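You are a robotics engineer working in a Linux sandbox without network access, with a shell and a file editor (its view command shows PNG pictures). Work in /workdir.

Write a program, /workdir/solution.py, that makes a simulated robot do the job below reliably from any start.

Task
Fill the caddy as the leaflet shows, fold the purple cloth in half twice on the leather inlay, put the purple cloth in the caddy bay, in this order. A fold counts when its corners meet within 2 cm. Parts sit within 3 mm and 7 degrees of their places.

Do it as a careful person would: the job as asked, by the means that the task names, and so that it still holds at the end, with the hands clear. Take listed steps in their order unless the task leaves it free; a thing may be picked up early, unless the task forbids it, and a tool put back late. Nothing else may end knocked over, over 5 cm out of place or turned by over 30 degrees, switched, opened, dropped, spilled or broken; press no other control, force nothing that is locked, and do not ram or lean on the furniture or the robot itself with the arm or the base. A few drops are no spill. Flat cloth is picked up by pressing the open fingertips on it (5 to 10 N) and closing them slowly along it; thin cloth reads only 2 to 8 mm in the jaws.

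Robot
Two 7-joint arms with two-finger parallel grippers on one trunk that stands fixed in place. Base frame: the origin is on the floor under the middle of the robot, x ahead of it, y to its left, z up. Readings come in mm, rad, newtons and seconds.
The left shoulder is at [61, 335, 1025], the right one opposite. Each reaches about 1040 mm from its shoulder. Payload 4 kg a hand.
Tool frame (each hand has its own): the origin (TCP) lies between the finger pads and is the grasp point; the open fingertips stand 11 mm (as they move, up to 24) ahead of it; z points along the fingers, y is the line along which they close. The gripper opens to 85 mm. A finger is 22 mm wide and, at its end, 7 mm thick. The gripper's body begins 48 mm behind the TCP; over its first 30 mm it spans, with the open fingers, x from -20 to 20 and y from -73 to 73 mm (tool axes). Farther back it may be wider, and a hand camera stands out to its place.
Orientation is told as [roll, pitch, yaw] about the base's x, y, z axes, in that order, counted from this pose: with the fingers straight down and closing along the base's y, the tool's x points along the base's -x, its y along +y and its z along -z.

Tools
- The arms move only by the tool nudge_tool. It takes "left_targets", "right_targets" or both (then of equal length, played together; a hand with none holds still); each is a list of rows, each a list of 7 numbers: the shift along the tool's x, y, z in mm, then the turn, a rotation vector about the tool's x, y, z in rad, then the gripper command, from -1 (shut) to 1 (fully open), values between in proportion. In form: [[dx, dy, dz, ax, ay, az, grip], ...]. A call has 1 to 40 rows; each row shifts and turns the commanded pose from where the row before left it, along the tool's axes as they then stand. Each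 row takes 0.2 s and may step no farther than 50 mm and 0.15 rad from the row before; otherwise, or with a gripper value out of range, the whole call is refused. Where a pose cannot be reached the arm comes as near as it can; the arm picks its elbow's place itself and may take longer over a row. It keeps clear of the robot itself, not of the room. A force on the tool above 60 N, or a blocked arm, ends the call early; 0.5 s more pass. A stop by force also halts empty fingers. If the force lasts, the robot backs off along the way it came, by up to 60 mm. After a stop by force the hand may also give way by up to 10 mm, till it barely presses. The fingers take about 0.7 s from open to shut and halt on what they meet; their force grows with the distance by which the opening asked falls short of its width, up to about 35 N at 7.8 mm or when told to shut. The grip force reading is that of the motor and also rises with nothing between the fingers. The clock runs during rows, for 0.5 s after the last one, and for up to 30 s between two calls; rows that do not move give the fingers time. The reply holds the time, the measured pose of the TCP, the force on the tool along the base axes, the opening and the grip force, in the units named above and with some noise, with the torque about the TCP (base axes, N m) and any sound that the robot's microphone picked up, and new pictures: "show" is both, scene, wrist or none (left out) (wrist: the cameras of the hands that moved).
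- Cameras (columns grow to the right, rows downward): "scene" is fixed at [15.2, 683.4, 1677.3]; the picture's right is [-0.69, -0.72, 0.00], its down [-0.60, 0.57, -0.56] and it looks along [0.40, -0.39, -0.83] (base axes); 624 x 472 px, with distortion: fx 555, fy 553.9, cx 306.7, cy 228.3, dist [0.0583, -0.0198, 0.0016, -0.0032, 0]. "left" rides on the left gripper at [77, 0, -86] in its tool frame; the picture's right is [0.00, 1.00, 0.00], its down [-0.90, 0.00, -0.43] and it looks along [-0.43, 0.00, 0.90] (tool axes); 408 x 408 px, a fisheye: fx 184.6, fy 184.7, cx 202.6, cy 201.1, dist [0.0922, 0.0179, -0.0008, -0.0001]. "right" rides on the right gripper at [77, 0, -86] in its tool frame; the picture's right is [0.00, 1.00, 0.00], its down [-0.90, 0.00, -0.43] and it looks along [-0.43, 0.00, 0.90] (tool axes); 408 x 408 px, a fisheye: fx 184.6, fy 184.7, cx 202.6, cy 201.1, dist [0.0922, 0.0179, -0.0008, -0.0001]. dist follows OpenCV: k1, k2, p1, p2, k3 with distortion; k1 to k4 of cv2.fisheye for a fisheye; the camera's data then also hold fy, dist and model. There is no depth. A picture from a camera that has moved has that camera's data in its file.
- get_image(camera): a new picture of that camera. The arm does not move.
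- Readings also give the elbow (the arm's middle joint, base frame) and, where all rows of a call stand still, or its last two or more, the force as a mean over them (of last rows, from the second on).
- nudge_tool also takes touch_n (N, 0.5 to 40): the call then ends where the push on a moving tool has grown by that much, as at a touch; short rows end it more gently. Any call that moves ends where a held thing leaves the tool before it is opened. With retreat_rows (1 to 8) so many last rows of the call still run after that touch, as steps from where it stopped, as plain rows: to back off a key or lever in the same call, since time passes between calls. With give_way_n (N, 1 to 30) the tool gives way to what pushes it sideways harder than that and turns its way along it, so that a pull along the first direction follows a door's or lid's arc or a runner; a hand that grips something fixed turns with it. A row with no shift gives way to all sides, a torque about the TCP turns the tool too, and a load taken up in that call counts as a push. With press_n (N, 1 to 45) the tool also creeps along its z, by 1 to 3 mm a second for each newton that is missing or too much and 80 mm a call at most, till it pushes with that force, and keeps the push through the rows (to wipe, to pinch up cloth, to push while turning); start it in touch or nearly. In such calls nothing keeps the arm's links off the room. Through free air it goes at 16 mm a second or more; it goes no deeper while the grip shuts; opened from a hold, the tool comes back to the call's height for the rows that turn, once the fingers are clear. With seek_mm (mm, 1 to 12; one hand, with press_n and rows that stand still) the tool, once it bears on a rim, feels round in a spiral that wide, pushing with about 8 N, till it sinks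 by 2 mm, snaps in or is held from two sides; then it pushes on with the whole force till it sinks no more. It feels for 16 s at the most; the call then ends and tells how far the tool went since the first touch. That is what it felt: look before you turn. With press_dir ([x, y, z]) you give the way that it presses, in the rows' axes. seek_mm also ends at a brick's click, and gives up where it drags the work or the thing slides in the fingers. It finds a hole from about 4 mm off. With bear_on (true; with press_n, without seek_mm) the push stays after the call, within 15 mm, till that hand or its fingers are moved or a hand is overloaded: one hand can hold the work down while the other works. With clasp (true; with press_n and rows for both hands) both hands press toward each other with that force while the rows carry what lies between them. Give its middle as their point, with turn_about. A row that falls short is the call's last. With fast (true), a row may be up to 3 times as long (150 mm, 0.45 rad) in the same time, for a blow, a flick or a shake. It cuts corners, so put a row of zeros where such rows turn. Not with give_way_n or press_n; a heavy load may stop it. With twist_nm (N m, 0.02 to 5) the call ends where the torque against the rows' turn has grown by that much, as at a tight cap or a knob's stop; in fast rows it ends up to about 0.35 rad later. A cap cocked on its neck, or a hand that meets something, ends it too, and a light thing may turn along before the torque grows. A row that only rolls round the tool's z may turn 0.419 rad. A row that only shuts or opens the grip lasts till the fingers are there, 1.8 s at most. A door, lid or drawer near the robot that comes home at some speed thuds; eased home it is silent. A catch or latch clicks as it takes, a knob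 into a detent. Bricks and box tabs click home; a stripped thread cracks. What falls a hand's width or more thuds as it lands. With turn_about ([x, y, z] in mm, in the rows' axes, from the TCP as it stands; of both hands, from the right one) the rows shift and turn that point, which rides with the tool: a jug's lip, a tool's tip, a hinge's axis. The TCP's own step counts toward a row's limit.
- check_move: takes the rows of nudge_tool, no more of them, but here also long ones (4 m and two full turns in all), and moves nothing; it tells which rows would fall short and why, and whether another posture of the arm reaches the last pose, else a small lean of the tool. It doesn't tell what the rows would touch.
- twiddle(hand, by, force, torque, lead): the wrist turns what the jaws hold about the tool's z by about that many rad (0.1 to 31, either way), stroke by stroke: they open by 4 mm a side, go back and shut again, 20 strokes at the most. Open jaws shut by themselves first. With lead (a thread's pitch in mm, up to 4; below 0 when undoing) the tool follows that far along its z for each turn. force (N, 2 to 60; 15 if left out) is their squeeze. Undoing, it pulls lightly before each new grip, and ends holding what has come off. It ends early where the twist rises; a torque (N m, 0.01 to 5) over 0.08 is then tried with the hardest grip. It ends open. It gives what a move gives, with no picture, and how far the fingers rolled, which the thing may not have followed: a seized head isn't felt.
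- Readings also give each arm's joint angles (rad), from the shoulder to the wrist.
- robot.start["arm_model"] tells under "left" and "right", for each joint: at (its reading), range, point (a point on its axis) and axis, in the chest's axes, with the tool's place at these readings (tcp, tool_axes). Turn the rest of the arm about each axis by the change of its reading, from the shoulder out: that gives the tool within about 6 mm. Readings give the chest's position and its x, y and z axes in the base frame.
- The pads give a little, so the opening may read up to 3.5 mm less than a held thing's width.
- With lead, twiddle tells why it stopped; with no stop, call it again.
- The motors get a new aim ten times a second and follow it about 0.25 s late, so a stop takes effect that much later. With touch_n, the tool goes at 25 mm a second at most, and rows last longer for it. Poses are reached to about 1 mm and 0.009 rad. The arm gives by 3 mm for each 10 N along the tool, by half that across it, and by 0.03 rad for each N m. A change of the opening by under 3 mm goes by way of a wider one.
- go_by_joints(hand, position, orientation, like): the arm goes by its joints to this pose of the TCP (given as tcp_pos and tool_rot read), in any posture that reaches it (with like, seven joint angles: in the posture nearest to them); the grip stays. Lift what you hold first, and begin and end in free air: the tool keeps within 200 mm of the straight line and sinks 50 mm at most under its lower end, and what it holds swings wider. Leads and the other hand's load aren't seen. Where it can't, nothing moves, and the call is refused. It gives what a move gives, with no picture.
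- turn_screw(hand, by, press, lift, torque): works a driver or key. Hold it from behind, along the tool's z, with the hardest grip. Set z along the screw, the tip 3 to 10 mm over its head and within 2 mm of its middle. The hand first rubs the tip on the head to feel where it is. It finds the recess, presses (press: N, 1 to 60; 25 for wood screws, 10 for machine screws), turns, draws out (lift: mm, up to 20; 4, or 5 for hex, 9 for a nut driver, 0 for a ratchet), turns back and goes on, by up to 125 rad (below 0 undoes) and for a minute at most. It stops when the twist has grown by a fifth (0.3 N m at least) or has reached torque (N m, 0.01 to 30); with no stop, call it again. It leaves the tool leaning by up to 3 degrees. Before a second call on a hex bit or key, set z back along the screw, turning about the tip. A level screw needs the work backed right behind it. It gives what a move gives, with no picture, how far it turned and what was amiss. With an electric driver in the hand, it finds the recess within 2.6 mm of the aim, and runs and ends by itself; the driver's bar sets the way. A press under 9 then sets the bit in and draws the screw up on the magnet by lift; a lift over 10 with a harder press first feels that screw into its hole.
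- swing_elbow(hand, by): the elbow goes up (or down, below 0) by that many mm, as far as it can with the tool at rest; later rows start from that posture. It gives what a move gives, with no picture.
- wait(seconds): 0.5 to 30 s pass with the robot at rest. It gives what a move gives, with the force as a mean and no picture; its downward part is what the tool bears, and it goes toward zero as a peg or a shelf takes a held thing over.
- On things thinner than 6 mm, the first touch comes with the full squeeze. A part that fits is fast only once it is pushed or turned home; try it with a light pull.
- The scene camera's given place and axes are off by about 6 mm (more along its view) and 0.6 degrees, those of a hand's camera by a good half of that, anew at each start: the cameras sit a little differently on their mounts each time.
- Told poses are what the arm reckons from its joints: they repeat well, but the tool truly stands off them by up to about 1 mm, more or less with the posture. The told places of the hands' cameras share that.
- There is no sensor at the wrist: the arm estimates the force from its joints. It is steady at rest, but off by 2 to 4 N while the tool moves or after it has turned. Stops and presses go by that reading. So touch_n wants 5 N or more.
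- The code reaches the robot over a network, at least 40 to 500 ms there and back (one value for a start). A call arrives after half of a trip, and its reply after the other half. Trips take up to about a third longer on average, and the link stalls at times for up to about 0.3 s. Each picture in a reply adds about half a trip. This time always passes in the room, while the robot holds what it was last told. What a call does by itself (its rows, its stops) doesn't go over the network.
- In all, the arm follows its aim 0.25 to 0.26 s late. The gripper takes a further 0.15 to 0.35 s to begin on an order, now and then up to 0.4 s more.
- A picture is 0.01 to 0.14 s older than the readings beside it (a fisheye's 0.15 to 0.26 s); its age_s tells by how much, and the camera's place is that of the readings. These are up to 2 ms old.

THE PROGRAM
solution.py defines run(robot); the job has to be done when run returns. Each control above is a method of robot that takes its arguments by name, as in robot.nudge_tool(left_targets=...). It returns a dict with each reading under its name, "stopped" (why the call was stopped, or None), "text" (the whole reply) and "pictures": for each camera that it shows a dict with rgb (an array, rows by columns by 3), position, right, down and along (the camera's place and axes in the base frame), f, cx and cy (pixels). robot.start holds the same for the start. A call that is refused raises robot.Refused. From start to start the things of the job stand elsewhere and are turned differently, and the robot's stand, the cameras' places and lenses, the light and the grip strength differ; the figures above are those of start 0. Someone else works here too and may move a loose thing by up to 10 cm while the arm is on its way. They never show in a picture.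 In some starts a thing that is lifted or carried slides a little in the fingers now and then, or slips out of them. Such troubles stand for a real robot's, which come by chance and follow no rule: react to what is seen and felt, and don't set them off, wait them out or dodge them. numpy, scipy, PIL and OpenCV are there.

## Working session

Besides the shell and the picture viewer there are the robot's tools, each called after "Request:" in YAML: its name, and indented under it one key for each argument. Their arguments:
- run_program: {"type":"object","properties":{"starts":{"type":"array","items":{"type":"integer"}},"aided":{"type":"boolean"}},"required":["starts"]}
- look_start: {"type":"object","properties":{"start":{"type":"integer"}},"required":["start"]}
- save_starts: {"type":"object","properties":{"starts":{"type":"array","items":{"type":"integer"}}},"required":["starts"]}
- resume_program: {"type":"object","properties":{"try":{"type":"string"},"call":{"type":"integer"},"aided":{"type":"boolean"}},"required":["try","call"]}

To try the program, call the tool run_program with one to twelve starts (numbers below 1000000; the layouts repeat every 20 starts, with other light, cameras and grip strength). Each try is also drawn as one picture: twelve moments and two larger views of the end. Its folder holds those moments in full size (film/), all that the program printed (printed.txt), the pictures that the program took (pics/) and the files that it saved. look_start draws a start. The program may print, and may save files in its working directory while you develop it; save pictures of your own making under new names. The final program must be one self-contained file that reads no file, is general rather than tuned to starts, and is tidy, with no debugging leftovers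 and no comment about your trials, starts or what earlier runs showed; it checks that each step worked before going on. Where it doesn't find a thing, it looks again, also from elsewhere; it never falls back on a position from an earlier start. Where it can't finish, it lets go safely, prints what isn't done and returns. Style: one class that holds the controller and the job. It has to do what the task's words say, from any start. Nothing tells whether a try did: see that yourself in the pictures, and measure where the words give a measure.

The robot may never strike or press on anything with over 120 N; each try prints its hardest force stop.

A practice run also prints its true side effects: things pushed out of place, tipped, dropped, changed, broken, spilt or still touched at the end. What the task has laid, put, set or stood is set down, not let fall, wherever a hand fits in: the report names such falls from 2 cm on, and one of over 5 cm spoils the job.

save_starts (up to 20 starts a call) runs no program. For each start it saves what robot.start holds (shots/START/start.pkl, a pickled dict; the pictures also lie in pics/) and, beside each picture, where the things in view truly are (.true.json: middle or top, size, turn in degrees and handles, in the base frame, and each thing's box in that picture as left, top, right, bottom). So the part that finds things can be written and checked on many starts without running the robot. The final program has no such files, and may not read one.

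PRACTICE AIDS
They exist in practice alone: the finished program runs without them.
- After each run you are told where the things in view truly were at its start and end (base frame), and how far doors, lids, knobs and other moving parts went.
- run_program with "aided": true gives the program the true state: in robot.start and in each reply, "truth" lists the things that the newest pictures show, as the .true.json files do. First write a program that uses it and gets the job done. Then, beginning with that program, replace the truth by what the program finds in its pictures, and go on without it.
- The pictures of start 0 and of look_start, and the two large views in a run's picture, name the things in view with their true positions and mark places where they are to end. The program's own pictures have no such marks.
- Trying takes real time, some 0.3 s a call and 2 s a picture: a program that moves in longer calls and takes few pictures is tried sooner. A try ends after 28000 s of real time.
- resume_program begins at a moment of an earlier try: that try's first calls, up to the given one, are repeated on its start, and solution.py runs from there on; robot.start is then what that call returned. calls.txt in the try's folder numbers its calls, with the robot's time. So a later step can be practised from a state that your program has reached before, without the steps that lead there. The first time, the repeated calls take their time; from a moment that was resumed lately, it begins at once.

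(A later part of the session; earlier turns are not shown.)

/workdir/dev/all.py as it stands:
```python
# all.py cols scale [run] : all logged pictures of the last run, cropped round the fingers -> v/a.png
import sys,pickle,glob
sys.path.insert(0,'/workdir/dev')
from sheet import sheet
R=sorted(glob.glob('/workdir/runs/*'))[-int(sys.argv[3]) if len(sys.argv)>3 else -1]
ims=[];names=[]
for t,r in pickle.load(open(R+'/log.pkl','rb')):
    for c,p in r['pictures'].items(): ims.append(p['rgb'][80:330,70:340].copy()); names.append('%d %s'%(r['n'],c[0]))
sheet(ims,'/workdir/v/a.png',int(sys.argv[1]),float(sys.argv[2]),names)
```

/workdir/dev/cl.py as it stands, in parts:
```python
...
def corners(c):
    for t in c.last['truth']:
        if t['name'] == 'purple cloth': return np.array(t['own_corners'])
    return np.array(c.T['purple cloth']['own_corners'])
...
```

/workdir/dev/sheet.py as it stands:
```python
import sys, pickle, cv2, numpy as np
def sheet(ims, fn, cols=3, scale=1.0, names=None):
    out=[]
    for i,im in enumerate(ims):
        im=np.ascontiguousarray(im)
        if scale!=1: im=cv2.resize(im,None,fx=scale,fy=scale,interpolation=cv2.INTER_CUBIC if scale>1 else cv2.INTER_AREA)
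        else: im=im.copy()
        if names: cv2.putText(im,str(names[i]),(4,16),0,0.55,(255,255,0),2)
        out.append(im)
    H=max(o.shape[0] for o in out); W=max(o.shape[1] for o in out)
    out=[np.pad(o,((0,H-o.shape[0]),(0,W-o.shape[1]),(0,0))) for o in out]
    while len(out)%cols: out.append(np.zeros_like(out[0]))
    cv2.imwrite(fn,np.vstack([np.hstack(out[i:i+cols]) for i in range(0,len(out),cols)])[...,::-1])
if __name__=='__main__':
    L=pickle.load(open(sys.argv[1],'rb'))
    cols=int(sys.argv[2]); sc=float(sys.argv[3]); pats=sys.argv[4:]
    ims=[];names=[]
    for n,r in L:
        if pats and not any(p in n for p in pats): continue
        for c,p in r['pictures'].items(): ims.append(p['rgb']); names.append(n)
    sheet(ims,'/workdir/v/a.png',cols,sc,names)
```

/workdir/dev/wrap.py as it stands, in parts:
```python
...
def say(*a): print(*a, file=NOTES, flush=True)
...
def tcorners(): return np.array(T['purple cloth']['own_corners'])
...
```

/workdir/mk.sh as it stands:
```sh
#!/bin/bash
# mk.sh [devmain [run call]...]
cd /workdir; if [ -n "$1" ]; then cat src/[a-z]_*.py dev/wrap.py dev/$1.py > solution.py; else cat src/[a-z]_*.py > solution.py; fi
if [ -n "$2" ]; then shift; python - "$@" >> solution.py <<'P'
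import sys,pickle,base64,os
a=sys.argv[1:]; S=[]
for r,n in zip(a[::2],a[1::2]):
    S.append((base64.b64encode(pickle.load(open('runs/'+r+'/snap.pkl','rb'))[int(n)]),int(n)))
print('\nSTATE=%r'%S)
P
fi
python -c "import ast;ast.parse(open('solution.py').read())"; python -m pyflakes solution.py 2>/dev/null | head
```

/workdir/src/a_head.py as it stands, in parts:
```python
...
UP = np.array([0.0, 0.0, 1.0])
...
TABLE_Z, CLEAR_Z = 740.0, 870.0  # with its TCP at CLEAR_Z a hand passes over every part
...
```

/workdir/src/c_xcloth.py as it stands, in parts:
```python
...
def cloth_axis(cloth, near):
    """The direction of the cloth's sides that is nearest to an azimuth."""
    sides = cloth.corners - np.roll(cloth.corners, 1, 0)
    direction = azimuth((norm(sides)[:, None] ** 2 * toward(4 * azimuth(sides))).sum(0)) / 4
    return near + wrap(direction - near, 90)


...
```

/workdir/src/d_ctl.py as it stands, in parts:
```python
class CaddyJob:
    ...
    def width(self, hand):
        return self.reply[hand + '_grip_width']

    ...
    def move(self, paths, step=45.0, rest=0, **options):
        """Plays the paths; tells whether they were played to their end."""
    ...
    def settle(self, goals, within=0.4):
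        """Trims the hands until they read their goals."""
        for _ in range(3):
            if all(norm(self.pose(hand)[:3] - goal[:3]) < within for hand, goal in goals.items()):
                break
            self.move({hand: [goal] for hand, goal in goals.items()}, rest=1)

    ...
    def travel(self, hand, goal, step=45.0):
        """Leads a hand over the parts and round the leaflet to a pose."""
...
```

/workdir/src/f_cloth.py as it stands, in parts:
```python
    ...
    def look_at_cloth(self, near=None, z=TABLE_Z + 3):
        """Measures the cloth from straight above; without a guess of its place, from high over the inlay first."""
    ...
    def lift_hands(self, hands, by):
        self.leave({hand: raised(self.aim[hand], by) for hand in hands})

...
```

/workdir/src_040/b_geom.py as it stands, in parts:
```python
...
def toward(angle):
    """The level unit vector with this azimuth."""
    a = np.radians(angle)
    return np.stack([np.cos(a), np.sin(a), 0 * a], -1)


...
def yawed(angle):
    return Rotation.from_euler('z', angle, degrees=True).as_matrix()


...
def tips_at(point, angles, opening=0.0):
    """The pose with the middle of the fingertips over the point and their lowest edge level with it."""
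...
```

```bash
cd /workdir && for r in runs/04[1-5]* runs/04[7-9]* runs/05[0-1]*; do echo == $r; cut -c1-200 $r/notes.txt | grep -v "joints\|^end" | head -24; done
```

```text
== runs/041_start153
trial 0 25 0 9
   pinch w [4.8] [[-35, -48, 8], [-54, -38, 1], [-60, -40, 2], [-58, -24, 3]] spread 34
   lift  w [4.0] [[-37, -48, 24], [-56, -33, 1], [-61, -34, 2], [-59, -17, 5]] spread 43
   STOP 232 522.5 nudge_tool stopped in row 3 (left hand): the held thing left the tool; the commanded pose is now the measured one [467.2, 119.2, 774.0]
   after w [80.0] [[-53, -72, 4], [-58, -73, 1], [-62, -73, 2], [-63, -57, 3]] spread 19
trial 0 0 0 9
   pinch w [11.6] [[-52, -36, 4], [-54, -46, 1], [-59, -48, 2], [-58, -31, 3]] spread 17
   again w [12.0] [[-54, -36, 4], [-54, -48, 1], [-58, -50, 2], [-58, -33, 3]] spread 17
   lift  w [11.6] [[-57, -25, 3], [-58, -38, 1], [-63, -38, 2], [-60, -21, 4]] spread 17
   after w [80.0] [[-58, -69, 5], [-57, -80, 1], [-62, -82, 2], [-60, -64, 3]] spread 18
trial 90 0 0 9
   pinch w [4.8] [[-46, -64, 3], [-44, -88, 1], [-54, -83, 2], [-51, -56, 2]] spread 33
   lift  w [4.4] [[-33, -67, 5], [-43, -88, 1], [-49, -81, 1], [-39, -60, 2]] spread 28
   after w [80.0] [[-54, -70, 4], [-53, -92, 1], [-64, -85, 2], [-61, -63, 3]] spread 31
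trial 90 0 0 15
   pinch w [12.0] [[-49, -55, 3], [-54, -75, 1], [-61, -66, 1], [-51, -45, 1]] spread 30
   again w [11.6] [[-50, -54, 3], [-54, -75, 1], [-63, -65, 1], [-52, -44, 1]] spread 31
   lift  w [10.8] [[-40, -64, 4], [-50, -83, 1], [-57, -76, 1], [-45, -52, 2]] spread 31
   after w [80.0] [[-52, -72, 4], [-45, -93, 1], [-54, -91, 2], [-56, -65, 2]] spread 30
== runs/042_start153
  plan [521.3 161.2 744.  -97.1   0. ] [(45.6, 1.0, 10.0), (-45.6, 1.0, 10.0)]
  rub 193 {'left': 0, 'right': 0} w [9.6, 11.6] tips [array([567.8, 155.3, 743.4]), array([479.6, 168.1, 742.6])] q [array([ 0.1, -0.1,  1.1, -0.1]), array([ 0.2, -0. ,  0.9,  2.1])]
  rub 194 {'left': 70, 'right': 62} w [70.5, 62.8] tips [array([565.1, 155.5, 735.2]), array([477.5, 166.7, 736.7])] q [array([ 0.1, -0.1,  1.1, -0.1]), array([ 0.2, -0. ,  0.9,  2.1])]
False
   pinch w 69.9 62.4 along [-114 -109  128  129] across [-10  -4 -10 -10] spread 243 F 1
   hang -0.5 w 69.9 62.4 along [  8  14 250 251] across [53 58 44 44] spread 243 F -0
             laid 15 w 69.5 61.6 along [-163 -158   84   86] across [44 50 52 53] spread 249 F 1
   hang 1.0 w 69.9 62.4 along [ 20  24 267 268] across [52 59 53 53] spread 248 F 0
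             laid 15 w 69.5 61.6 along [-141 -136  106  108] across [42 49 56 56] spread 249 F -1
   hang 2.5 w 69.9 62.4 along [ 42  47 289 290] across [51 57 52 52] spread 248 F 1
             laid 15 w 69.2 61.6 along [-119 -115  126  128] across [44 52 61 62] spread 247 F 1
   hang 2.5 w 69.9 62.4 along [ 63  67 309 310] across [51 57 57 57] spread 248 F 1
             laid 40 w 69.5 61.6 along [-100  -95  146  147] across [46 53 66 66] spread 248 F 1
   hang 2.5 w 69.9 62.4 along [ 83  87 329 331] across [53 60 58 58] spread 249 F 0
             laid 7 w 69.5 61.6 along [-73 -70 169 171] across [47 55 72 72] spread 245 F -0
   hang 4.0 w 69.9 62.4 along [108 112 353 355] across [53 60 64 64] spread 247 F 0
             laid 15 w 69.5 61.2 along [-51 -48 181 183] across [50 56 79 79] spread 235 F 1
== runs/043_start153
  plan [524.2 160.8 744.  -97.1   0. ] [(48.6, 1.0, 10.0), (-48.6, 1.0, 10.0)]
  rub 193 {'left': 0, 'right': 0} w [11.2, 3.6] tips [array([572.8, 152.1, 743.2]), array([479.3, 168.8, 742.7])] q [array([ 0.1, -0.1,  1.1, -0.1]), array([ 0.4, -0.3,  0.9,  2.2])]
   pinch w 11.2 3.6 along [-108 -106  106  108] across [-1  5 -6 -7] spread 216 F 1
   hang -0.5 w 10.4 3.6 along [-14  -6  -2  -1] across [ 3 10  3 -1] spread 13 F 1
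             laid 15 w 10.4 3.2 along [-109 -110 -109  -99] across [ 2 12  8 -3] spread 18 F 1
   hang 1.0 w 10.4 3.2 along [-11  -7  -3   2] across [ 5 14  8  2] spread 15 F 3
             laid 15 w 10.0 3.2 along [-108 -109 -108 -103] across [ 2 13  5 -3] spread 17 F 1
   hang 2.5 w 8.1 3.2 along [-21 -16   2   5] across [  4  10 -10  -3] spread 28 F 3
             laid 15 w 3.2 3.2 along [-110 -111 -111 -100] across [  6  12  -7 -11] spread 26 F 1
   hang 2.5 w 2.9 2.9 along [-20 -16  -8   3] across [ 5 11 -8 -8] spread 27 F 1
             laid 40 w 3.2 2.9 along [-111 -112 -111 -101] across [  6  12  -7 -10] spread 25 F -0
   hang 2.5 w 2.9 2.9 along [-18 -13  -8   2] across [ 7 13 -6 -4] spread 24 F 1
             laid 7 w 3.2 2.9 along [-112 -111 -112 -100] across [  7  13  -8 -11] spread 27 F 1
   hang 4.0 w 2.9 2.9 along [-19 -14 -12   2] across [ 8 13 -7 -1] spread 22 F 2
             laid 15 w 3.2 2.9 along [-111 -112 -112 -100] across [  8  14  -8 -10] spread 27 F 2
== runs/044_start153
  plan [ 524.   157.8  744.  -100.6    0. ] [(48.8, 1.0, 10.0), (-48.8, 1.0, 10.0)]
  rub 193 {'left': 0, 'right': 0} w [3.2, 3.6] tips [array([572.7, 147.8, 743. ]), array([478.5, 168.6, 742.8])] q [array([ 0.1, -0.1,  1.1, -0. ]), array([ 0.8, -0.7,  1. ,  2.4])]
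   pinch w 3.2 3.6 along [-110 -103  105  109] across [-8 -7 14 10] spread 220
   1 (50, 50) tilt 0 drift 0 True w 3.2 3.2 along [-106 -110 -110 -101] across [-16  -8   4  -8] spread 21
   STOP 201 425.6 nudge_tool 209, 1.227, 0.0, 0.986, 1.988]
right_elbow: [182.0, -32.9, 1296.1]
chest p [486.4, 173.8, 837.4]
   1 (50, 0) tilt 0 drift 0 False w 2.9 3.2 along [-63 -66 -63 -46] across [-13  -6   5  -8] spread 21
   STOP 203 427.4 nudge_tool 29, 0.209, 1.237, 0.003, 1.014, 1.997]
right_elbow: [178.9, -43.0, 1308.1]
 [486.4, 166.0, 853.5]
   1 (0, 0) tilt 0 drift 0 True w 2.9 3.2 along [-107 -108 -103  -89] across [-14  -4  11  -4] spread 26
   -1 (0, 0) tilt 0 drift 0 True w 3.6 3.2 along [ 79 103 107 106] across [-30 -10  -2  -7] spread 39
   -1 (40, 0) tilt 0 drift 0 True w 2.9 3.2 along [ 80 101 108 104] across [-30 -12  -2  -8] spread 40
   -1 (0, 0) tilt 14 drift 0 True w 4.0 3.2 along [ 91 102 106 105] across [-20 -12  -5 -11] spread 21
   -1 (0, 0) tilt -14 drift 0 True w 4.0 3.2 along [ 91 103 105 107] across [-21 -11  -6  -9] spread 21
   -1 (0, 0) tilt 0 drift 50 True w 3.6 3.2 along [ 79 101 104 109] across [-28 -13  -4  -6] spread 36
== runs/045_start153
cloth 165 seen [[690, 5], [693, 250], [446, 256], [443, 10]] area 61545.5 size [258.4 256. ] 
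      true [[444, 259, 741], [439, 10, 741], [692, 3, 741], [696, 252, 742]] pairs [249.  249.1 252.1 253.1 353.  356.4]
  plan [565.2 126.6 744.   -1.3   0. ] [(117.1, -1.0, 10.0), (-117.1, -1.0, 10.0)]
  rub 171 {'left': 0, 'right': 0} w [2.0, 2.0] tips [array([570.6, 241.4, 742.4]), array([563.6,  11.2, 742.7])] q [array([-0.3,  0. ,  0.7,  1.5]), array([-0.4,  0.2,  0.8,  0.9])]
   pinch w 2.0 2.0 along [-110  106 -109  108] across [246 244  -4  -6] spread 216
   MOVED 175 355.2 silver dip jar [689.0, 481.0, 770.0] [714.0, 490.0, 770.0] -29.0 -29.0 tilt 0 tcp [517.0, 319.2, 793.5]
   MOVED 175 355.2 polish bottle [692.0, 417.0, 785.0] [718.0, 427.0, 785.0] 68.0 71.0 tilt 0 tcp [517.0, 319.2, 793.5]
   MOVED 175 355.2 rinse bottle [691.0, 358.0, 782.0] [720.0, 369.0, 782.0] -37.0 -34.0 tilt 0 tcp [517.0, 319.2, 793.5]
   MOVED 175 355.2 rouge stick [630.0, 486.0, 774.0] [656.0, 494.0, 774.0] 127.0 129.0 tilt 0 tcp [517.0, 319.2, 793.5]
   MOVED 175 355.2 swab tube [631.0, 439.0, 777.0] [658.0, 447.0, 777.0] -141.0 -142.0 tilt 0 tcp [517.0, 319.2, 793.5]
   MOVED 175 355.2 wax stick [631.0, 393.0, 775.0] [658.0, 401.0, 775.0] -56.0 -54.0 tilt 0 tcp [517.0, 319.2, 793.5]
   MOVED 175 355.2 dusting brush [630.0, 350.0, 781.0] [660.0, 360.0, 782.0] 26.0 28.0 tilt 4 tcp [517.0, 319.2, 793.5]
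   MOVED 175 355.2 caddy [565.0, 420.0, 754.0] [591.0, 425.0, 754.0] -90.0 -88.0 tilt 0 tcp [517.0, 319.2, 793.5]
   1 (0, 0) tilt 0 drift 0 True w 2.0 2.0 along [-107  -92 -109 -106] across [242 240   0  -1] spread 17
   MOVED 177 358.5 silver dip jar [714.0, 490.0, 770.0] [698.0, 482.0, 770.0] -29.0 -35.0 tilt 0 tcp [334.7, 320.6, 880.9]
   MOVED 177 358.5 polish bottle [718.0, 427.0, 785.0] [700.0, 419.0, 785.0] 71.0 66.0 tilt 0 tcp [334.7, 320.6, 880.9]
   MOVED 177 358.5 rinse bottle [720.0, 369.0, 782.0] [701.0, 360.0, 782.0] -34.0 -37.0 tilt 0 tcp [334.7, 320.6, 880.9]
   MOVED 177 358.5 rouge stick [656.0, 494.0, 774.0] [640.0, 487.0, 774.0] 129.0 126.0 tilt 0 tcp [334.7, 320.6, 880.9]
   MOVED 177 358.5 swab tube [658.0, 447.0, 777.0] [640.0, 440.0, 777.0] -142.0 -144.0 tilt 0 tcp [334.7, 320.6, 880.9]
   MOVED 177 358.5 wax stick [658.0, 401.0, 775.0] [640.0, 394.0, 775.0] -54.0 -56.0 tilt 0 tcp [334.7, 320.6, 880.9]
   MOVED 177 358.5 dusting brush [659.0, 358.0, 781.0] [642.0, 352.0, 781.0] 28.0 25.0 tilt 0 tcp [334.7, 320.6, 880.9]
   MOVED 177 358.5 caddy [591.0, 425.0, 754.0] [575.0, 421.0, 754.0] -88.0 -90.0 tilt 0 tcp [334.7, 320.6, 880.9]
   MOVED 179 364.1 silver dip jar [698.0, 482.0, 770.0] [709.0, 485.0, 770.0] -35.0 -34.0 tilt 0 tcp [508.1, 318.1, 793.2]
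   MOVED 179 364.1 polish bottle [700.0, 419.0, 785.0] [712.0, 422.0, 785.0] 66.0 67.0 tilt 0 tcp [508.1, 318.1, 793.2]
== runs/047_start203
  lay 182 [590. 200.   0.] lean [10, 10] half 117
  rub 188 w [2.0, 2.0]
  pk pinch 189 w 2.0 2.0 along [-107 -105  111  105] across [244  -6  -8 241] z [1 1 1 2]
  pk hang 191 w 2.0 2.0 along [10 -2 17 12] across [243  -6  -7 241] z [14 17 16 22]
  pk mid 193 w 2.0 2.0 along [69 61 69 62] across [240  -9  -8 241] z [1 1 2 3]
  pk end 195 w 2.0 2.0 along [109  97 110 104] across [237 -13 -10 238] z [1 1 1 3]
  pk open 197 w 24.2 24.2 along [109  97 110 104] across [237 -13 -10 238] z [1 1 1 3]
  pk up 199 w 24.2 24.2 along [108  98 111 103] across [238 -13  -9 239] z [1 1 1 3]
== runs/048_start203
15 0 44 9 w 2.3 3.1 len 252 253 far-near L 1 R -10 moved [ 24  27 -34 -20] tips [1.4 1.5]
15 3 44 9 w 3.1 2.3 len 246 238 far-near L 1 R -15 moved [ 24  19 -24 -15] tips [0.9 2. ]
15 -3 44 9 w 2.3 2.7 len 242 243 far-near L 8 R -7 moved [ 23  14 -24 -17] tips [2.1 1.3]
15 6 44 9 w 2.0 2.0 len 248 218 far-near L -14 R 6 moved [ 24  11  10 -22] tips [2.  1.2]
21 0 44 9 w 2.0 4.3 len 241 236 far-near L 8 R 6 moved [ 29  17  -9 -17] tips [1.8 0.8]
21 3 44 9 w 3.5 2.0 len 245 231 far-near L -5 R -1 moved [ 21  15  -7 -17] tips [1.2 1.5]
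21 -3 44 9 w 2.7 2.3 len 247 231 far-near L -3 R 7 moved [ 14  10  -6 -20] tips [1.  1.5]
15 0 54 9 w 2.3 2.0 len 244 244 far-near L -5 R 12 moved [ 30  40 -27 -30] tips [2.5 0.5]
15 0 34 9 w 2.0 2.0 len 221 232 far-near L 6 R -8 moved [ 16  11 -15  -7] tips [1.5 2.3]
15 0 44 6 w 2.0 2.0 len 239 222 far-near L 17 R -10 moved [ 30   9 -19 -13] tips [0.3 0.1]
15 0 44 14 w 3.1 2.3 len 245 238 far-near L 17 R -15 moved [ 38  19 -24 -15] tips [3. 5.]
9 0 44 9 w 2.3 2.3 len 238 237 far-near L 3 R -3 moved [ 17  13 -12 -12] tips [0.8 2.3]
== runs/049_start201
strip top-bottom L [-2 -2  2] R [ 3 -1  1] len 249 at [507. 206.]
  lay 207 [445. 290. -95.] lean [10, 10] half 41
   STOP 213 428.6 nudge_tool stopped in row 18 (right hand): the held thing left the tool; the commanded pose is now the measured one [492.4, 205.0, 766.9]
  rub 214 w [1.9, 1.6]
  pk pinch 215 w 1.9 1.6 along [-115  109  106  -94] across [77 82 94 84] z [1 1 1 3]
  pk hang 217 w 1.9 1.6 along [-42  75   9 -26] across [ -8 -51 101  91] z [ 1  1 36 45]
  pk end 219 w 1.9 1.6 along [-183  -74  -94  -90] across [  0 -59  94  97] z [1 1 1 2]
cloth 229 size [153 212] SPREAD 161 (c3 c0 c1 c2) along [ 55 -78 -25  48] across [ 42  15 -98  40] z [4 1 1 1]
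== runs/050_start205
strip top-bottom L [-1 -3  2] R [ 3 -2  1] len 249 at [516. 208.]
  lay 195 [468.2 290.  -95. ] lean [10, 10] half 41
  rub 201 w [2.4, 2.4]
  pk pinch 202 w 2.4 2.4 along [-113   94   94  -93] across [70 86 92 78] z [1 1 2 3]
  pk hang 204 w 2.4 2.4 along [-24  -2  -1 -25] across [27 80 95 72] z [10 28 38 53]
  pk end 206 w 2.4 2.4 along [-128 -104  -86  -94] across [27 77 96 70] z [1 1 1 4]
cloth 214 size [149 150] SPREAD 81 (c3 c0 c1 c2) along [  7 -27   0  20] across [  1 -39   9  28] z [4 1 1 1]
== runs/051_start204
strip top-bottom L [-5 -1  2] R [ 3 -1  1] len 250 at [509. 204.]
  lay 224 [445. 290. -95.] lean [10, 10] half 41
  rub 230 w [4.7, 7.4]
  pk pinch 231 w 4.7 7.4 along [-93 110  95 -95] across [109  77  99  97] z [1 1 1 3]
  pk hang 233 w 2.3 2.3 along [ -7   7   8 -15] across [107  65 108  90] z [38 15 47 43]
  pk end 235 w 2.3 2.3 along [ -94 -106  -73  -90] across [107  71 113 100] z [1 1 1 3]
cloth 243 size [142 135] SPREAD 54 (c3 c0 c1 c2) along [  2  -4 -15  17] across [  3   9 -28  16] z [3 1 1 1]
```

```bash
cd /workdir && cat > dev/m19.py <<'E'
def main(j):
    h='left'; way=cloth_axis(j.cloth,0); m=np.r_[j.cloth.corners.mean(0)[:2],TABLE_Z+3]; e=toward(way)
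    def show(tag):
        j.move({h:[j.aim[h]]},show='wrist'); C=tcorners(); D=(C-m)@yawed(way)
        say(tag,j.robot.n,'bottom c3',D[3,:2].round(),'c2',D[2,:2].round(),'top-bottom L',(D[3]-D[0]).round(),'R',(D[2]-D[1]).round())
    def pose(x,z,W): return np.r_[tips_at(m+x*e+z*UP,[way,0,0],W),W]
    j.travel(h,pose(0,60,80)); show('start')
    for x,W,F,d in ((0,80,3,12),(0,80,6,12),(0,80,6,-12),(25,80,6,12),(25,80,6,-12),(-25,80,6,12),(-25,80,6,-12),(0,80,2,18),(0,80,12,-18)):
        j.move({h:[pose(x,2,W)]},step=15,rest=1); a=j.aim[h]
        j.move({h:[a]*6+[a+np.r_[e*s,0,0,0] for s in np.linspace(0,d,7)]},rest=2,press_n=F); show('  down')
        j.lift_hands([h],40); show('x %d W %d F %d d %d'%(x,W,F,d))
E
./mk.sh m19 040_start153 184 040_start155 276 040_start152 192 040_start159 200
```

```text
(no output)
```

Request:
resume_program:
  try: "040_start159"
  call: 200
  aided: true

```text
start 159: the program ran to its end; ended at 480 s after 49 calls; force stops 0; side effects: none; picture: runs/061_start159/film.png
truly, at the start (base frame, mm): silver dip jar middle [360.0, -97.0, 769.0], turned -25.0 degrees; polish bottle middle [574.0, -7.0, 780.0], turned -80.0 degrees; rinse bottle middle [409.0, 58.0, 778.0], turned 100.0 degrees; rouge stick middle [506.0, 36.0, 770.0], turned 169.0 degrees; swab tube middle [417.0, -243.0, 772.0], turned -116.0 degrees; wax stick middle [484.0, -121.0, 774.0], turned 159.0 degrees; dusting brush middle [380.0, -19.0, 776.0], turned 82.0 degrees; purple cloth middle [427.0, 141.0, 740.0], its own corners [[263.0, 223.0, 741.0], [341.0, -14.0, 741.0], [581.0, 62.0, 741.0], [504.0, 298.0, 742.0]], 100% lying open; leather inlay top [420.0, 180.0, 740.0], turned -90.0 degrees; caddy bay top [359.0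, 470.0, 745.0], turned -90.0 degrees; grey goods tray middle [415.0, -95.0, 745.0], turned -90.0 degrees; caddy middle [415.0, 470.0, 754.0], turned -90.0 degrees; silver care set leaflet middle [732.0, 180.0, 873.0], turned -85.0 degrees
truly, at the end (base frame, mm): silver dip jar middle [539.0, 530.0, 770.0], turned -23.0 degrees; polish bottle middle [541.0, 467.0, 785.0], turned -136.0 degrees; rinse bottle middle [541.0, 408.0, 782.0], turned 103.0 degrees; rouge stick middle [481.0, 537.0, 774.0], turned 168.0 degrees; swab tube middle [481.0, 488.0, 777.0], turned -142.0 degrees; wax stick middle [481.0, 443.0, 775.0], turned 179.0 degrees; dusting brush middle [482.0, 400.0, 781.0], turned 154.0 degrees; purple cloth middle [476.0, 201.0, 741.0], its own corners [[414.0, 329.0, 742.0], [412.0, 83.0, 741.0], [424.0, 78.0, 741.0], [420.0, 323.0, 741.0]], 55% lying open; leather inlay top [420.0, 180.0, 740.0], turned -90.0 degrees; caddy bay top [359.0, 470.0, 745.0], turned -90.0 degrees; caddy middle [415.0, 470.0, 754.0], turned -90.0 degrees; silver care set leaflet middle [732.0, 180.0, 873.0], turned -85.0 degrees; grey goods tray middle [415.0, -95.0, 745.0], turned -90.0 degrees
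```

```bash
cd /workdir; cat $(ls -d runs/* | tail -1)/notes.txt | cut -c1-260; python dev/all.py 7 0.85
```

```text
start 202 bottom c3 [-57. 123.] c2 [ -45. -126.] top-bottom L [ 7. -5. -1.] R [15. -5.  0.]
  down 205 bottom c3 [-49. 123.] c2 [ -42. -124.] top-bottom L [ 7. -6. -1.] R [13. -5.  0.]
x 0 W 80 F 3 d 12 207 bottom c3 [-49. 124.] c2 [ -42. -124.] top-bottom L [ 7. -5. -1.] R [13. -5.  0.]
  down 210 bottom c3 [-38. 123.] c2 [ -30. -125.] top-bottom L [ 6. -6. -1.] R [13. -5.  0.]
x 0 W 80 F 6 d 12 212 bottom c3 [-38. 123.] c2 [ -30. -125.] top-bottom L [ 6. -6. -1.] R [13. -5.  0.]
  down 215 bottom c3 [-47. 124.] c2 [ -39. -125.] top-bottom L [ 7. -5. -1.] R [13. -4.  0.]
   STOP 216 425.7 nudge_tool stopped in row 2 (left hand): the held thing left the tool; the commanded pose is now the measured one [452.1, 199.8, 768.6]
x 0 W 80 F 6 d -12 218 bottom c3 [-47. 124.] c2 [ -39. -125.] top-bottom L [ 7. -5. -1.] R [13. -4.  0.]
  down 221 bottom c3 [-36. 123.] c2 [ -28. -125.] top-bottom L [ 7. -6. -1.] R [13. -4.  0.]
x 25 W 80 F 6 d 12 223 bottom c3 [-36. 123.] c2 [ -28. -125.] top-bottom L [ 7. -6. -1.] R [13. -4.  0.]
  down 226 bottom c3 [-45. 123.] c2 [ -37. -126.] top-bottom L [ 7. -6. -1.] R [13. -5.  0.]
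x 25 W 80 F 6 d -12 228 bottom c3 [-45. 123.] c2 [ -37. -126.] top-bottom L [ 7. -6. -1.] R [13. -5.  0.]
  down 231 bottom c3 [-36. 122.] c2 [ -27. -126.] top-bottom L [ 6. -6. -1.] R [13. -5.  0.]
x -25 W 80 F 6 d 12 233 bottom c3 [-36. 123.] c2 [ -27. -126.] top-bottom L [ 7. -5. -1.] R [13. -4.  0.]
  down 236 bottom c3 [-45. 123.] c2 [ -36. -126.] top-bottom L [ 7. -5. -1.] R [13. -4.  0.]
x -25 W 80 F 6 d -12 238 bottom c3 [-46. 123.] c2 [ -38. -126.] top-bottom L [ 7. -5. -1.] R [12. -5.  0.]
  down 241 bottom c3 [-29. 124.] c2 [ -25. -124.] top-bottom L [ 6. -5. -1.] R [12. -5.  0.]
x 0 W 80 F 2 d 18 243 bottom c3 [-29. 124.] c2 [ -25. -124.] top-bottom L [ 6. -5. -1.] R [12. -5.  0.]
  down 246 bottom c3 [-41. 121.] c2 [ -37. -122.] top-bottom L [ 7. -6. -1.] R [13. -5.  0.]
   STOP 247 477.6 nudge_tool stopped in row 2 (left hand): the held thing left the tool; the commanded pose is now the measured one [445.0, 199.7, 769.7]
x 0 W 80 F 12 d -18 249 bottom c3 [-42. 122.] c2 [ -38. -123.] top-bottom L [ 6. -6. -1.] R [12. -5.  0.]
end 249 479.6 elbow 75.0 201
```

```bash
cd /workdir && cat > dev/m20.py <<'E'
def main(j):
    h='left'
    def show(tag,m,way):
        j.move({h:[j.aim[h]]},show='wrist'); C=tcorners(); D=(C-m)@yawed(way)
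        say(tag,j.robot.n,'bottom c3',D[3,:2].round(),'c2',D[2,:2].round(),'top-bottom L',(D[3]-D[0]).round(),'R',(D[2]-D[1]).round())
    for inside,W,F,d,roll in ((2,24,8,12,1.5),(3.5,24,8,12,1.5),(5,24,8,12,1.5),(7,24,8,12,1.5)):
        way=cloth_axis(j.cloth,0); m=np.r_[j.cloth.corners.mean(0)[:2],TABLE_Z+1]; e=toward(way)
        B=(j.cloth.border-m)@yawed(way); edge=B[(abs(B[:,1])<12)&(B[:,0]<0),0].mean(); far=B[(abs(B[:,1])<12)&(B[:,0]>0),0].mean()
        say('edge %.1f crease %.1f'%(edge,far))
        def pose(z,w): return np.r_[tips_at(m+(edge+inside+w/2)*e+z*UP,[way-90,0,roll],w),w]
        j.travel(h,pose(40,W)); show('start',m,way)
        j.move({h:[pose(3,W)]},step=15,rest=1); j.settle({h:pose(3,W)[:6]}); a=j.aim[h]
        j.move({h:[a]*6},press_n=F); show('  pressed',m,way); a=j.aim[h]
        j.move({h:[np.r_[a+np.r_[e*s/2,0,0,0],W+s] for s in np.linspace(0,d,4)]},rest=4,press_n=F); show('  down w%.1f'%j.width(h),m,way)
        j.lift_hands([h],30); show('inside %.1f W %d F %d d %d'%(inside,W,F,d),m,way)
        j.look_at_cloth(m)
E
./mk.sh m20 040_start153 184 040_start155 276 040_start152 192 040_start159 200
```

```text
(no output)
```

Request:
resume_program:
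  try: "040_start159"
  call: 200
  aided: true

```text
start 159: the program ran to its end; ended at 492 s after 60 calls; force stops 0; side effects: none; picture: runs/062_start159/film.png
truly, at the start (base frame, mm): silver dip jar middle [360.0, -97.0, 769.0], turned -25.0 degrees; polish bottle middle [574.0, -7.0, 780.0], turned -80.0 degrees; rinse bottle middle [409.0, 58.0, 778.0], turned 100.0 degrees; rouge stick middle [506.0, 36.0, 770.0], turned 169.0 degrees; swab tube middle [417.0, -243.0, 772.0], turned -116.0 degrees; wax stick middle [484.0, -121.0, 774.0], turned 159.0 degrees; dusting brush middle [380.0, -19.0, 776.0], turned 82.0 degrees; purple cloth middle [427.0, 141.0, 740.0], its own corners [[263.0, 223.0, 741.0], [341.0, -14.0, 741.0], [581.0, 62.0, 741.0], [504.0, 298.0, 742.0]], 100% lying open; leather inlay top [420.0, 180.0, 740.0], turned -90.0 degrees; caddy bay top [359.0, 470.0, 745.0], turned -90.0 degrees; grey goods tray middle [415.0, -95.0, 745.0], turned -90.0 degrees; caddy middle [415.0, 470.0, 754.0], turned -90.0 degrees; silver care set leaflet middle [732.0, 180.0, 873.0], turned -85.0 degrees
truly, at the end (base frame, mm): silver dip jar middle [539.0, 530.0, 770.0], turned -23.0 degrees; polish bottle middle [541.0, 467.0, 785.0], turned -136.0 degrees; rinse bottle middle [541.0, 408.0, 782.0], turned 103.0 degrees; rouge stick middle [481.0, 537.0, 774.0], turned 168.0 degrees; swab tube middle [481.0, 488.0, 777.0], turned -142.0 degrees; wax stick middle [481.0, 443.0, 775.0], turned 179.0 degrees; dusting brush middle [482.0, 400.0, 781.0], turned 154.0 degrees; purple cloth middle [458.0, 200.0, 741.0], its own corners [[391.0, 325.0, 742.0], [401.0, 78.0, 741.0], [411.0, 73.0, 741.0], [396.0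, 322.0, 741.0]], 56% lying open; leather inlay top [420.0, 180.0, 740.0], turned -90.0 degrees; caddy bay top [359.0, 470.0, 745.0], turned -90.0 degrees; caddy middle [415.0, 470.0, 754.0], turned -90.0 degrees; grey goods tray middle [415.0, -95.0, 745.0], turned -90.0 degrees; silver care set leaflet middle [732.0, 180.0, 873.0], turned -85.0 degrees
```

```bash
cd /workdir; cat $(ls -d runs/* | tail -1)/notes.txt | cut -c1-260; python dev/all.py 5 1.2
```

```text
edge -63.0 crease 61.2
start 202 bottom c3 [-57. 123.] c2 [ -45. -126.] top-bottom L [ 7. -5. -1.] R [15. -5.  0.]
  pressed 208 bottom c3 [-57. 123.] c2 [ -45. -126.] top-bottom L [ 7. -5. -1.] R [15. -5.  0.]
  down w36.3 210 bottom c3 [-58. 123.] c2 [ -46. -126.] top-bottom L [ 6. -3. -1.] R [13. -7.  0.]
inside 2.0 W 24 F 8 d 12 212 bottom c3 [-58. 123.] c2 [ -46. -126.] top-bottom L [ 6. -3. -1.] R [13. -6.  0.]
cloth 215 size [130 258] strip top-bottom L [ 6 -3 -1] R [13 -6  0] len 249 at [405. 202.]
edge -65.6 crease 59.2
start 217 bottom c3 [-58. 124.] c2 [ -48. -125.] top-bottom L [ 6. -3. -1.] R [13. -6.  0.]
  pressed 223 bottom c3 [-59. 124.] c2 [ -48. -125.] top-bottom L [ 5. -3. -1.] R [13. -6.  0.]
  down w36.8 225 bottom c3 [-61. 123.] c2 [ -50. -125.] top-bottom L [ 6. -4. -1.] R [12. -5.  0.]
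inside 3.5 W 24 F 8 d 12 227 bottom c3 [-61. 123.] c2 [ -50. -125.] top-bottom L [ 6. -4. -1.] R [12. -5.  0.]
cloth 230 size [130 257] strip top-bottom L [ 6 -4 -1] R [12 -5  0] len 248 at [403. 201.]
edge -65.7 crease 59.0
start 232 bottom c3 [-58. 124.] c2 [ -48. -124.] top-bottom L [ 6. -4. -1.] R [12. -5.  0.]
  pressed 238 bottom c3 [-58. 124.] c2 [ -48. -124.] top-bottom L [ 6. -4. -1.] R [12. -5.  0.]
  down w37.2 240 bottom c3 [-61. 124.] c2 [ -50. -125.] top-bottom L [ 5. -3. -1.] R [10. -5.  0.]
inside 5.0 W 24 F 8 d 12 242 bottom c3 [-61. 124.] c2 [ -50. -125.] top-bottom L [ 5. -3. -1.] R [10. -5.  0.]
cloth 245 size [131 255] strip top-bottom L [ 5 -3 -1] R [10 -5  0] len 249 at [401. 200.]
edge -66.6 crease 58.0
start 247 bottom c3 [-58. 124.] c2 [ -51. -125.] top-bottom L [ 5. -3. -1.] R [10. -5.  0.]
  pressed 253 bottom c3 [-58. 124.] c2 [ -51. -125.] top-bottom L [ 5. -3. -1.] R [10. -5.  0.]
  down w36.8 255 bottom c3 [-60. 124.] c2 [ -52. -126.] top-bottom L [ 5. -3. -1.] R [10. -5.  0.]
inside 7.0 W 24 F 8 d 12 257 bottom c3 [-60. 124.] c2 [ -52. -126.] top-bottom L [ 5. -3. -1.] R [10. -5.  0.]
cloth 260 size [131 255] strip top-bottom L [ 5 -3 -1] R [10 -5  0] len 249 at [400. 200.]
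end 260 491.6 elbow 132.10000000000002 228
```

View /workdir/v/a.png

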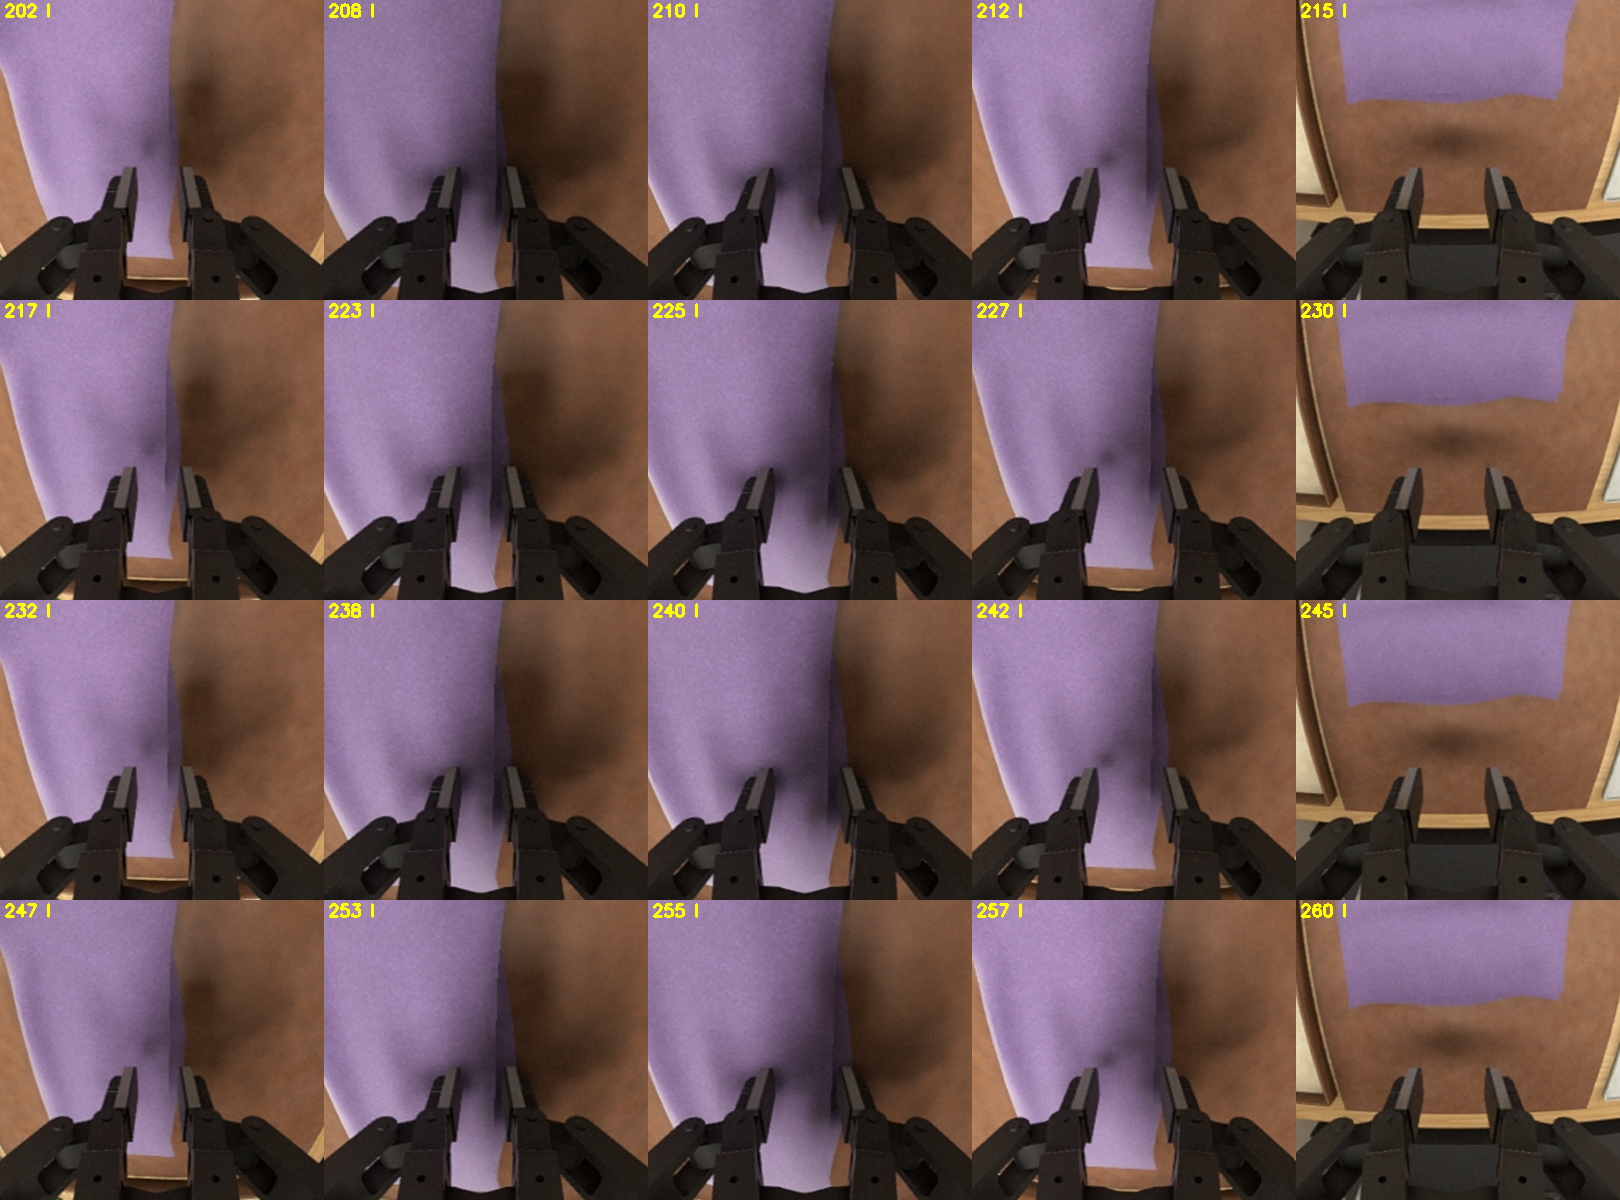

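```bash
cd /workdir && sed -i 's/for inside,W,F,d,roll in .*/for inside,W,F,d,roll in ((3,20,3,36,1.5),(3,20,8,36,-1),(3,20,8,36,4),(3,20,15,36,1.5)):/; s/np.linspace(0,d,4)/np.linspace(0,d,10)/' dev/m20.py && ./mk.sh m20 040_start153 184 040_start155 276 040_start152 192 040_start159 200
```

```text
(no output)
```

Request:
resume_program:
  try: "040_start159"
  call: 200
  aided: true

```text
start 159: the program ran to its end; ended at 494 s after 58 calls; force stops 0; side effects: none; picture: runs/063_start159/film.png
truly, at the start (base frame, mm): silver dip jar middle [360.0, -97.0, 769.0], turned -25.0 degrees; polish bottle middle [574.0, -7.0, 780.0], turned -80.0 degrees; rinse bottle middle [409.0, 58.0, 778.0], turned 100.0 degrees; rouge stick middle [506.0, 36.0, 770.0], turned 169.0 degrees; swab tube middle [417.0, -243.0, 772.0], turned -116.0 degrees; wax stick middle [484.0, -121.0, 774.0], turned 159.0 degrees; dusting brush middle [380.0, -19.0, 776.0], turned 82.0 degrees; purple cloth middle [427.0, 141.0, 740.0], its own corners [[263.0, 223.0, 741.0], [341.0, -14.0, 741.0], [581.0, 62.0, 741.0], [504.0, 298.0, 742.0]], 100% lying open; leather inlay top [420.0, 180.0, 740.0], turned -90.0 degrees; caddy bay top [359.0, 470.0, 745.0], turned -90.0 degrees; grey goods tray middle [415.0, -95.0, 745.0], turned -90.0 degrees; caddy middle [415.0, 470.0, 754.0], turned -90.0 degrees; silver care set leaflet middle [732.0, 180.0, 873.0], turned -85.0 degrees
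truly, at the end (base frame, mm): silver dip jar middle [539.0, 530.0, 770.0], turned -23.0 degrees; polish bottle middle [541.0, 467.0, 785.0], turned -136.0 degrees; rinse bottle middle [541.0, 408.0, 782.0], turned 103.0 degrees; rouge stick middle [481.0, 537.0, 774.0], turned 168.0 degrees; swab tube middle [481.0, 488.0, 777.0], turned -142.0 degrees; wax stick middle [481.0, 443.0, 775.0], turned 179.0 degrees; dusting brush middle [482.0, 400.0, 781.0], turned 154.0 degrees; purple cloth middle [488.0, 200.0, 742.0], its own corners [[422.0, 315.0, 742.0], [426.0, 92.0, 742.0], [433.0, 76.0, 741.0], [426.0, 322.0, 741.0]], 54% lying open; leather inlay top [420.0, 180.0, 740.0], turned -90.0 degrees; caddy bay top [359.0, 470.0, 745.0], turned -90.0 degrees; caddy middle [415.0, 470.0, 754.0], turned -90.0 degrees; silver care set leaflet middle [732.0, 180.0, 873.0], turned -85.0 degrees; grey goods tray middle [415.0, -95.0, 745.0], turned -90.0 degrees
```

```bash
cd /workdir; cat $(ls -d runs/* | tail -1)/notes.txt | cut -c1-260; python dev/all.py 5 1.0
```

```text
edge -63.0 crease 61.2
start 202 bottom c3 [-57. 123.] c2 [ -45. -126.] top-bottom L [ 7. -5. -1.] R [15. -5.  0.]
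  pressed 208 bottom c3 [-57. 123.] c2 [ -45. -126.] top-bottom L [ 7. -5. -1.] R [15. -5.  0.]
  down w56.1 210 bottom c3 [-60. 123.] c2 [ -49. -125.] top-bottom L [ 7. -6. -1.] R [14. -5.  0.]
inside 3.0 W 20 F 3 d 36 212 bottom c3 [-60. 123.] c2 [ -49. -125.] top-bottom L [ 7. -6. -1.] R [14. -5.  0.]
cloth 215 size [129 259] strip top-bottom L [ 7 -6 -1] R [14 -5  0] len 248 at [402. 203.]
edge -62.3 crease 61.1
start 217 bottom c3 [-58. 123.] c2 [ -46. -125.] top-bottom L [ 7. -6. -1.] R [14. -5.  0.]
  pressed 223 bottom c3 [-58. 123.] c2 [ -46. -125.] top-bottom L [ 7. -6. -1.] R [14. -5.  0.]
  down w57.5 225 bottom c3 [-35. 121.] c2 [ -27. -123.] top-bottom L [ 7. -6. -1.] R [13. -5.  0.]
inside 3.0 W 20 F 8 d 36 227 bottom c3 [-35. 122.] c2 [ -27. -124.] top-bottom L [ 7. -6. -1.] R [13. -5.  0.]
cloth 230 size [130 257] strip top-bottom L [ 7 -6 -1] R [13 -5  0] len 246 at [424. 203.]
edge -60.1 crease 62.1
start 232 bottom c3 [-58. 121.] c2 [ -47. -125.] top-bottom L [ 7. -6. -1.] R [13. -5.  0.]
  pressed 236 bottom c3 [-58. 121.] c2 [ -47. -125.] top-bottom L [ 7. -6. -1.] R [13. -5.  0.]
  down w57.1 238 bottom c3 [-58. 121.] c2 [ -47. -126.] top-bottom L [ 7. -6. -1.] R [13. -5.  0.]
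inside 3.0 W 20 F 8 d 36 240 bottom c3 [-58. 121.] c2 [ -47. -126.] top-bottom L [ 7. -6. -1.] R [13. -5.  0.]
cloth 243 size [130 257] strip top-bottom L [ 7 -6 -1] R [13 -5  0] len 247 at [424. 202.]
edge -61.3 crease 62.5
start 245 bottom c3 [-57. 122.] c2 [ -47. -125.] top-bottom L [ 7. -6. -1.] R [13. -5.  0.]
  pressed 250 bottom c3 [-57. 122.] c2 [ -47. -125.] top-bottom L [ 7. -6. -1.] R [13. -5.  0.]
  down w57.5 252 bottom c3 [-55. 121.] c2 [ -46. -124.] top-bottom L [ 4.  7. -1.] R [  7. -16.  -1.]
   STOP 253 486.8 nudge_tool stopped in row 2 (left hand): the held thing left the tool; the commanded pose is now the measured one [450.2, 200.7, 772.9]
inside 3.0 W 20 F 15 d 36 255 bottom c3 [-56. 121.] c2 [ -46. -125.] top-bottom L [ 4.  7. -1.] R [  7. -16.  -1.]
cloth 258 size [127 258] strip top-bottom L [ 4  7 -1] R [  7 -16  -1] len 246 at [427. 201.]
end 258 494.0 elbow 136.8 256
```

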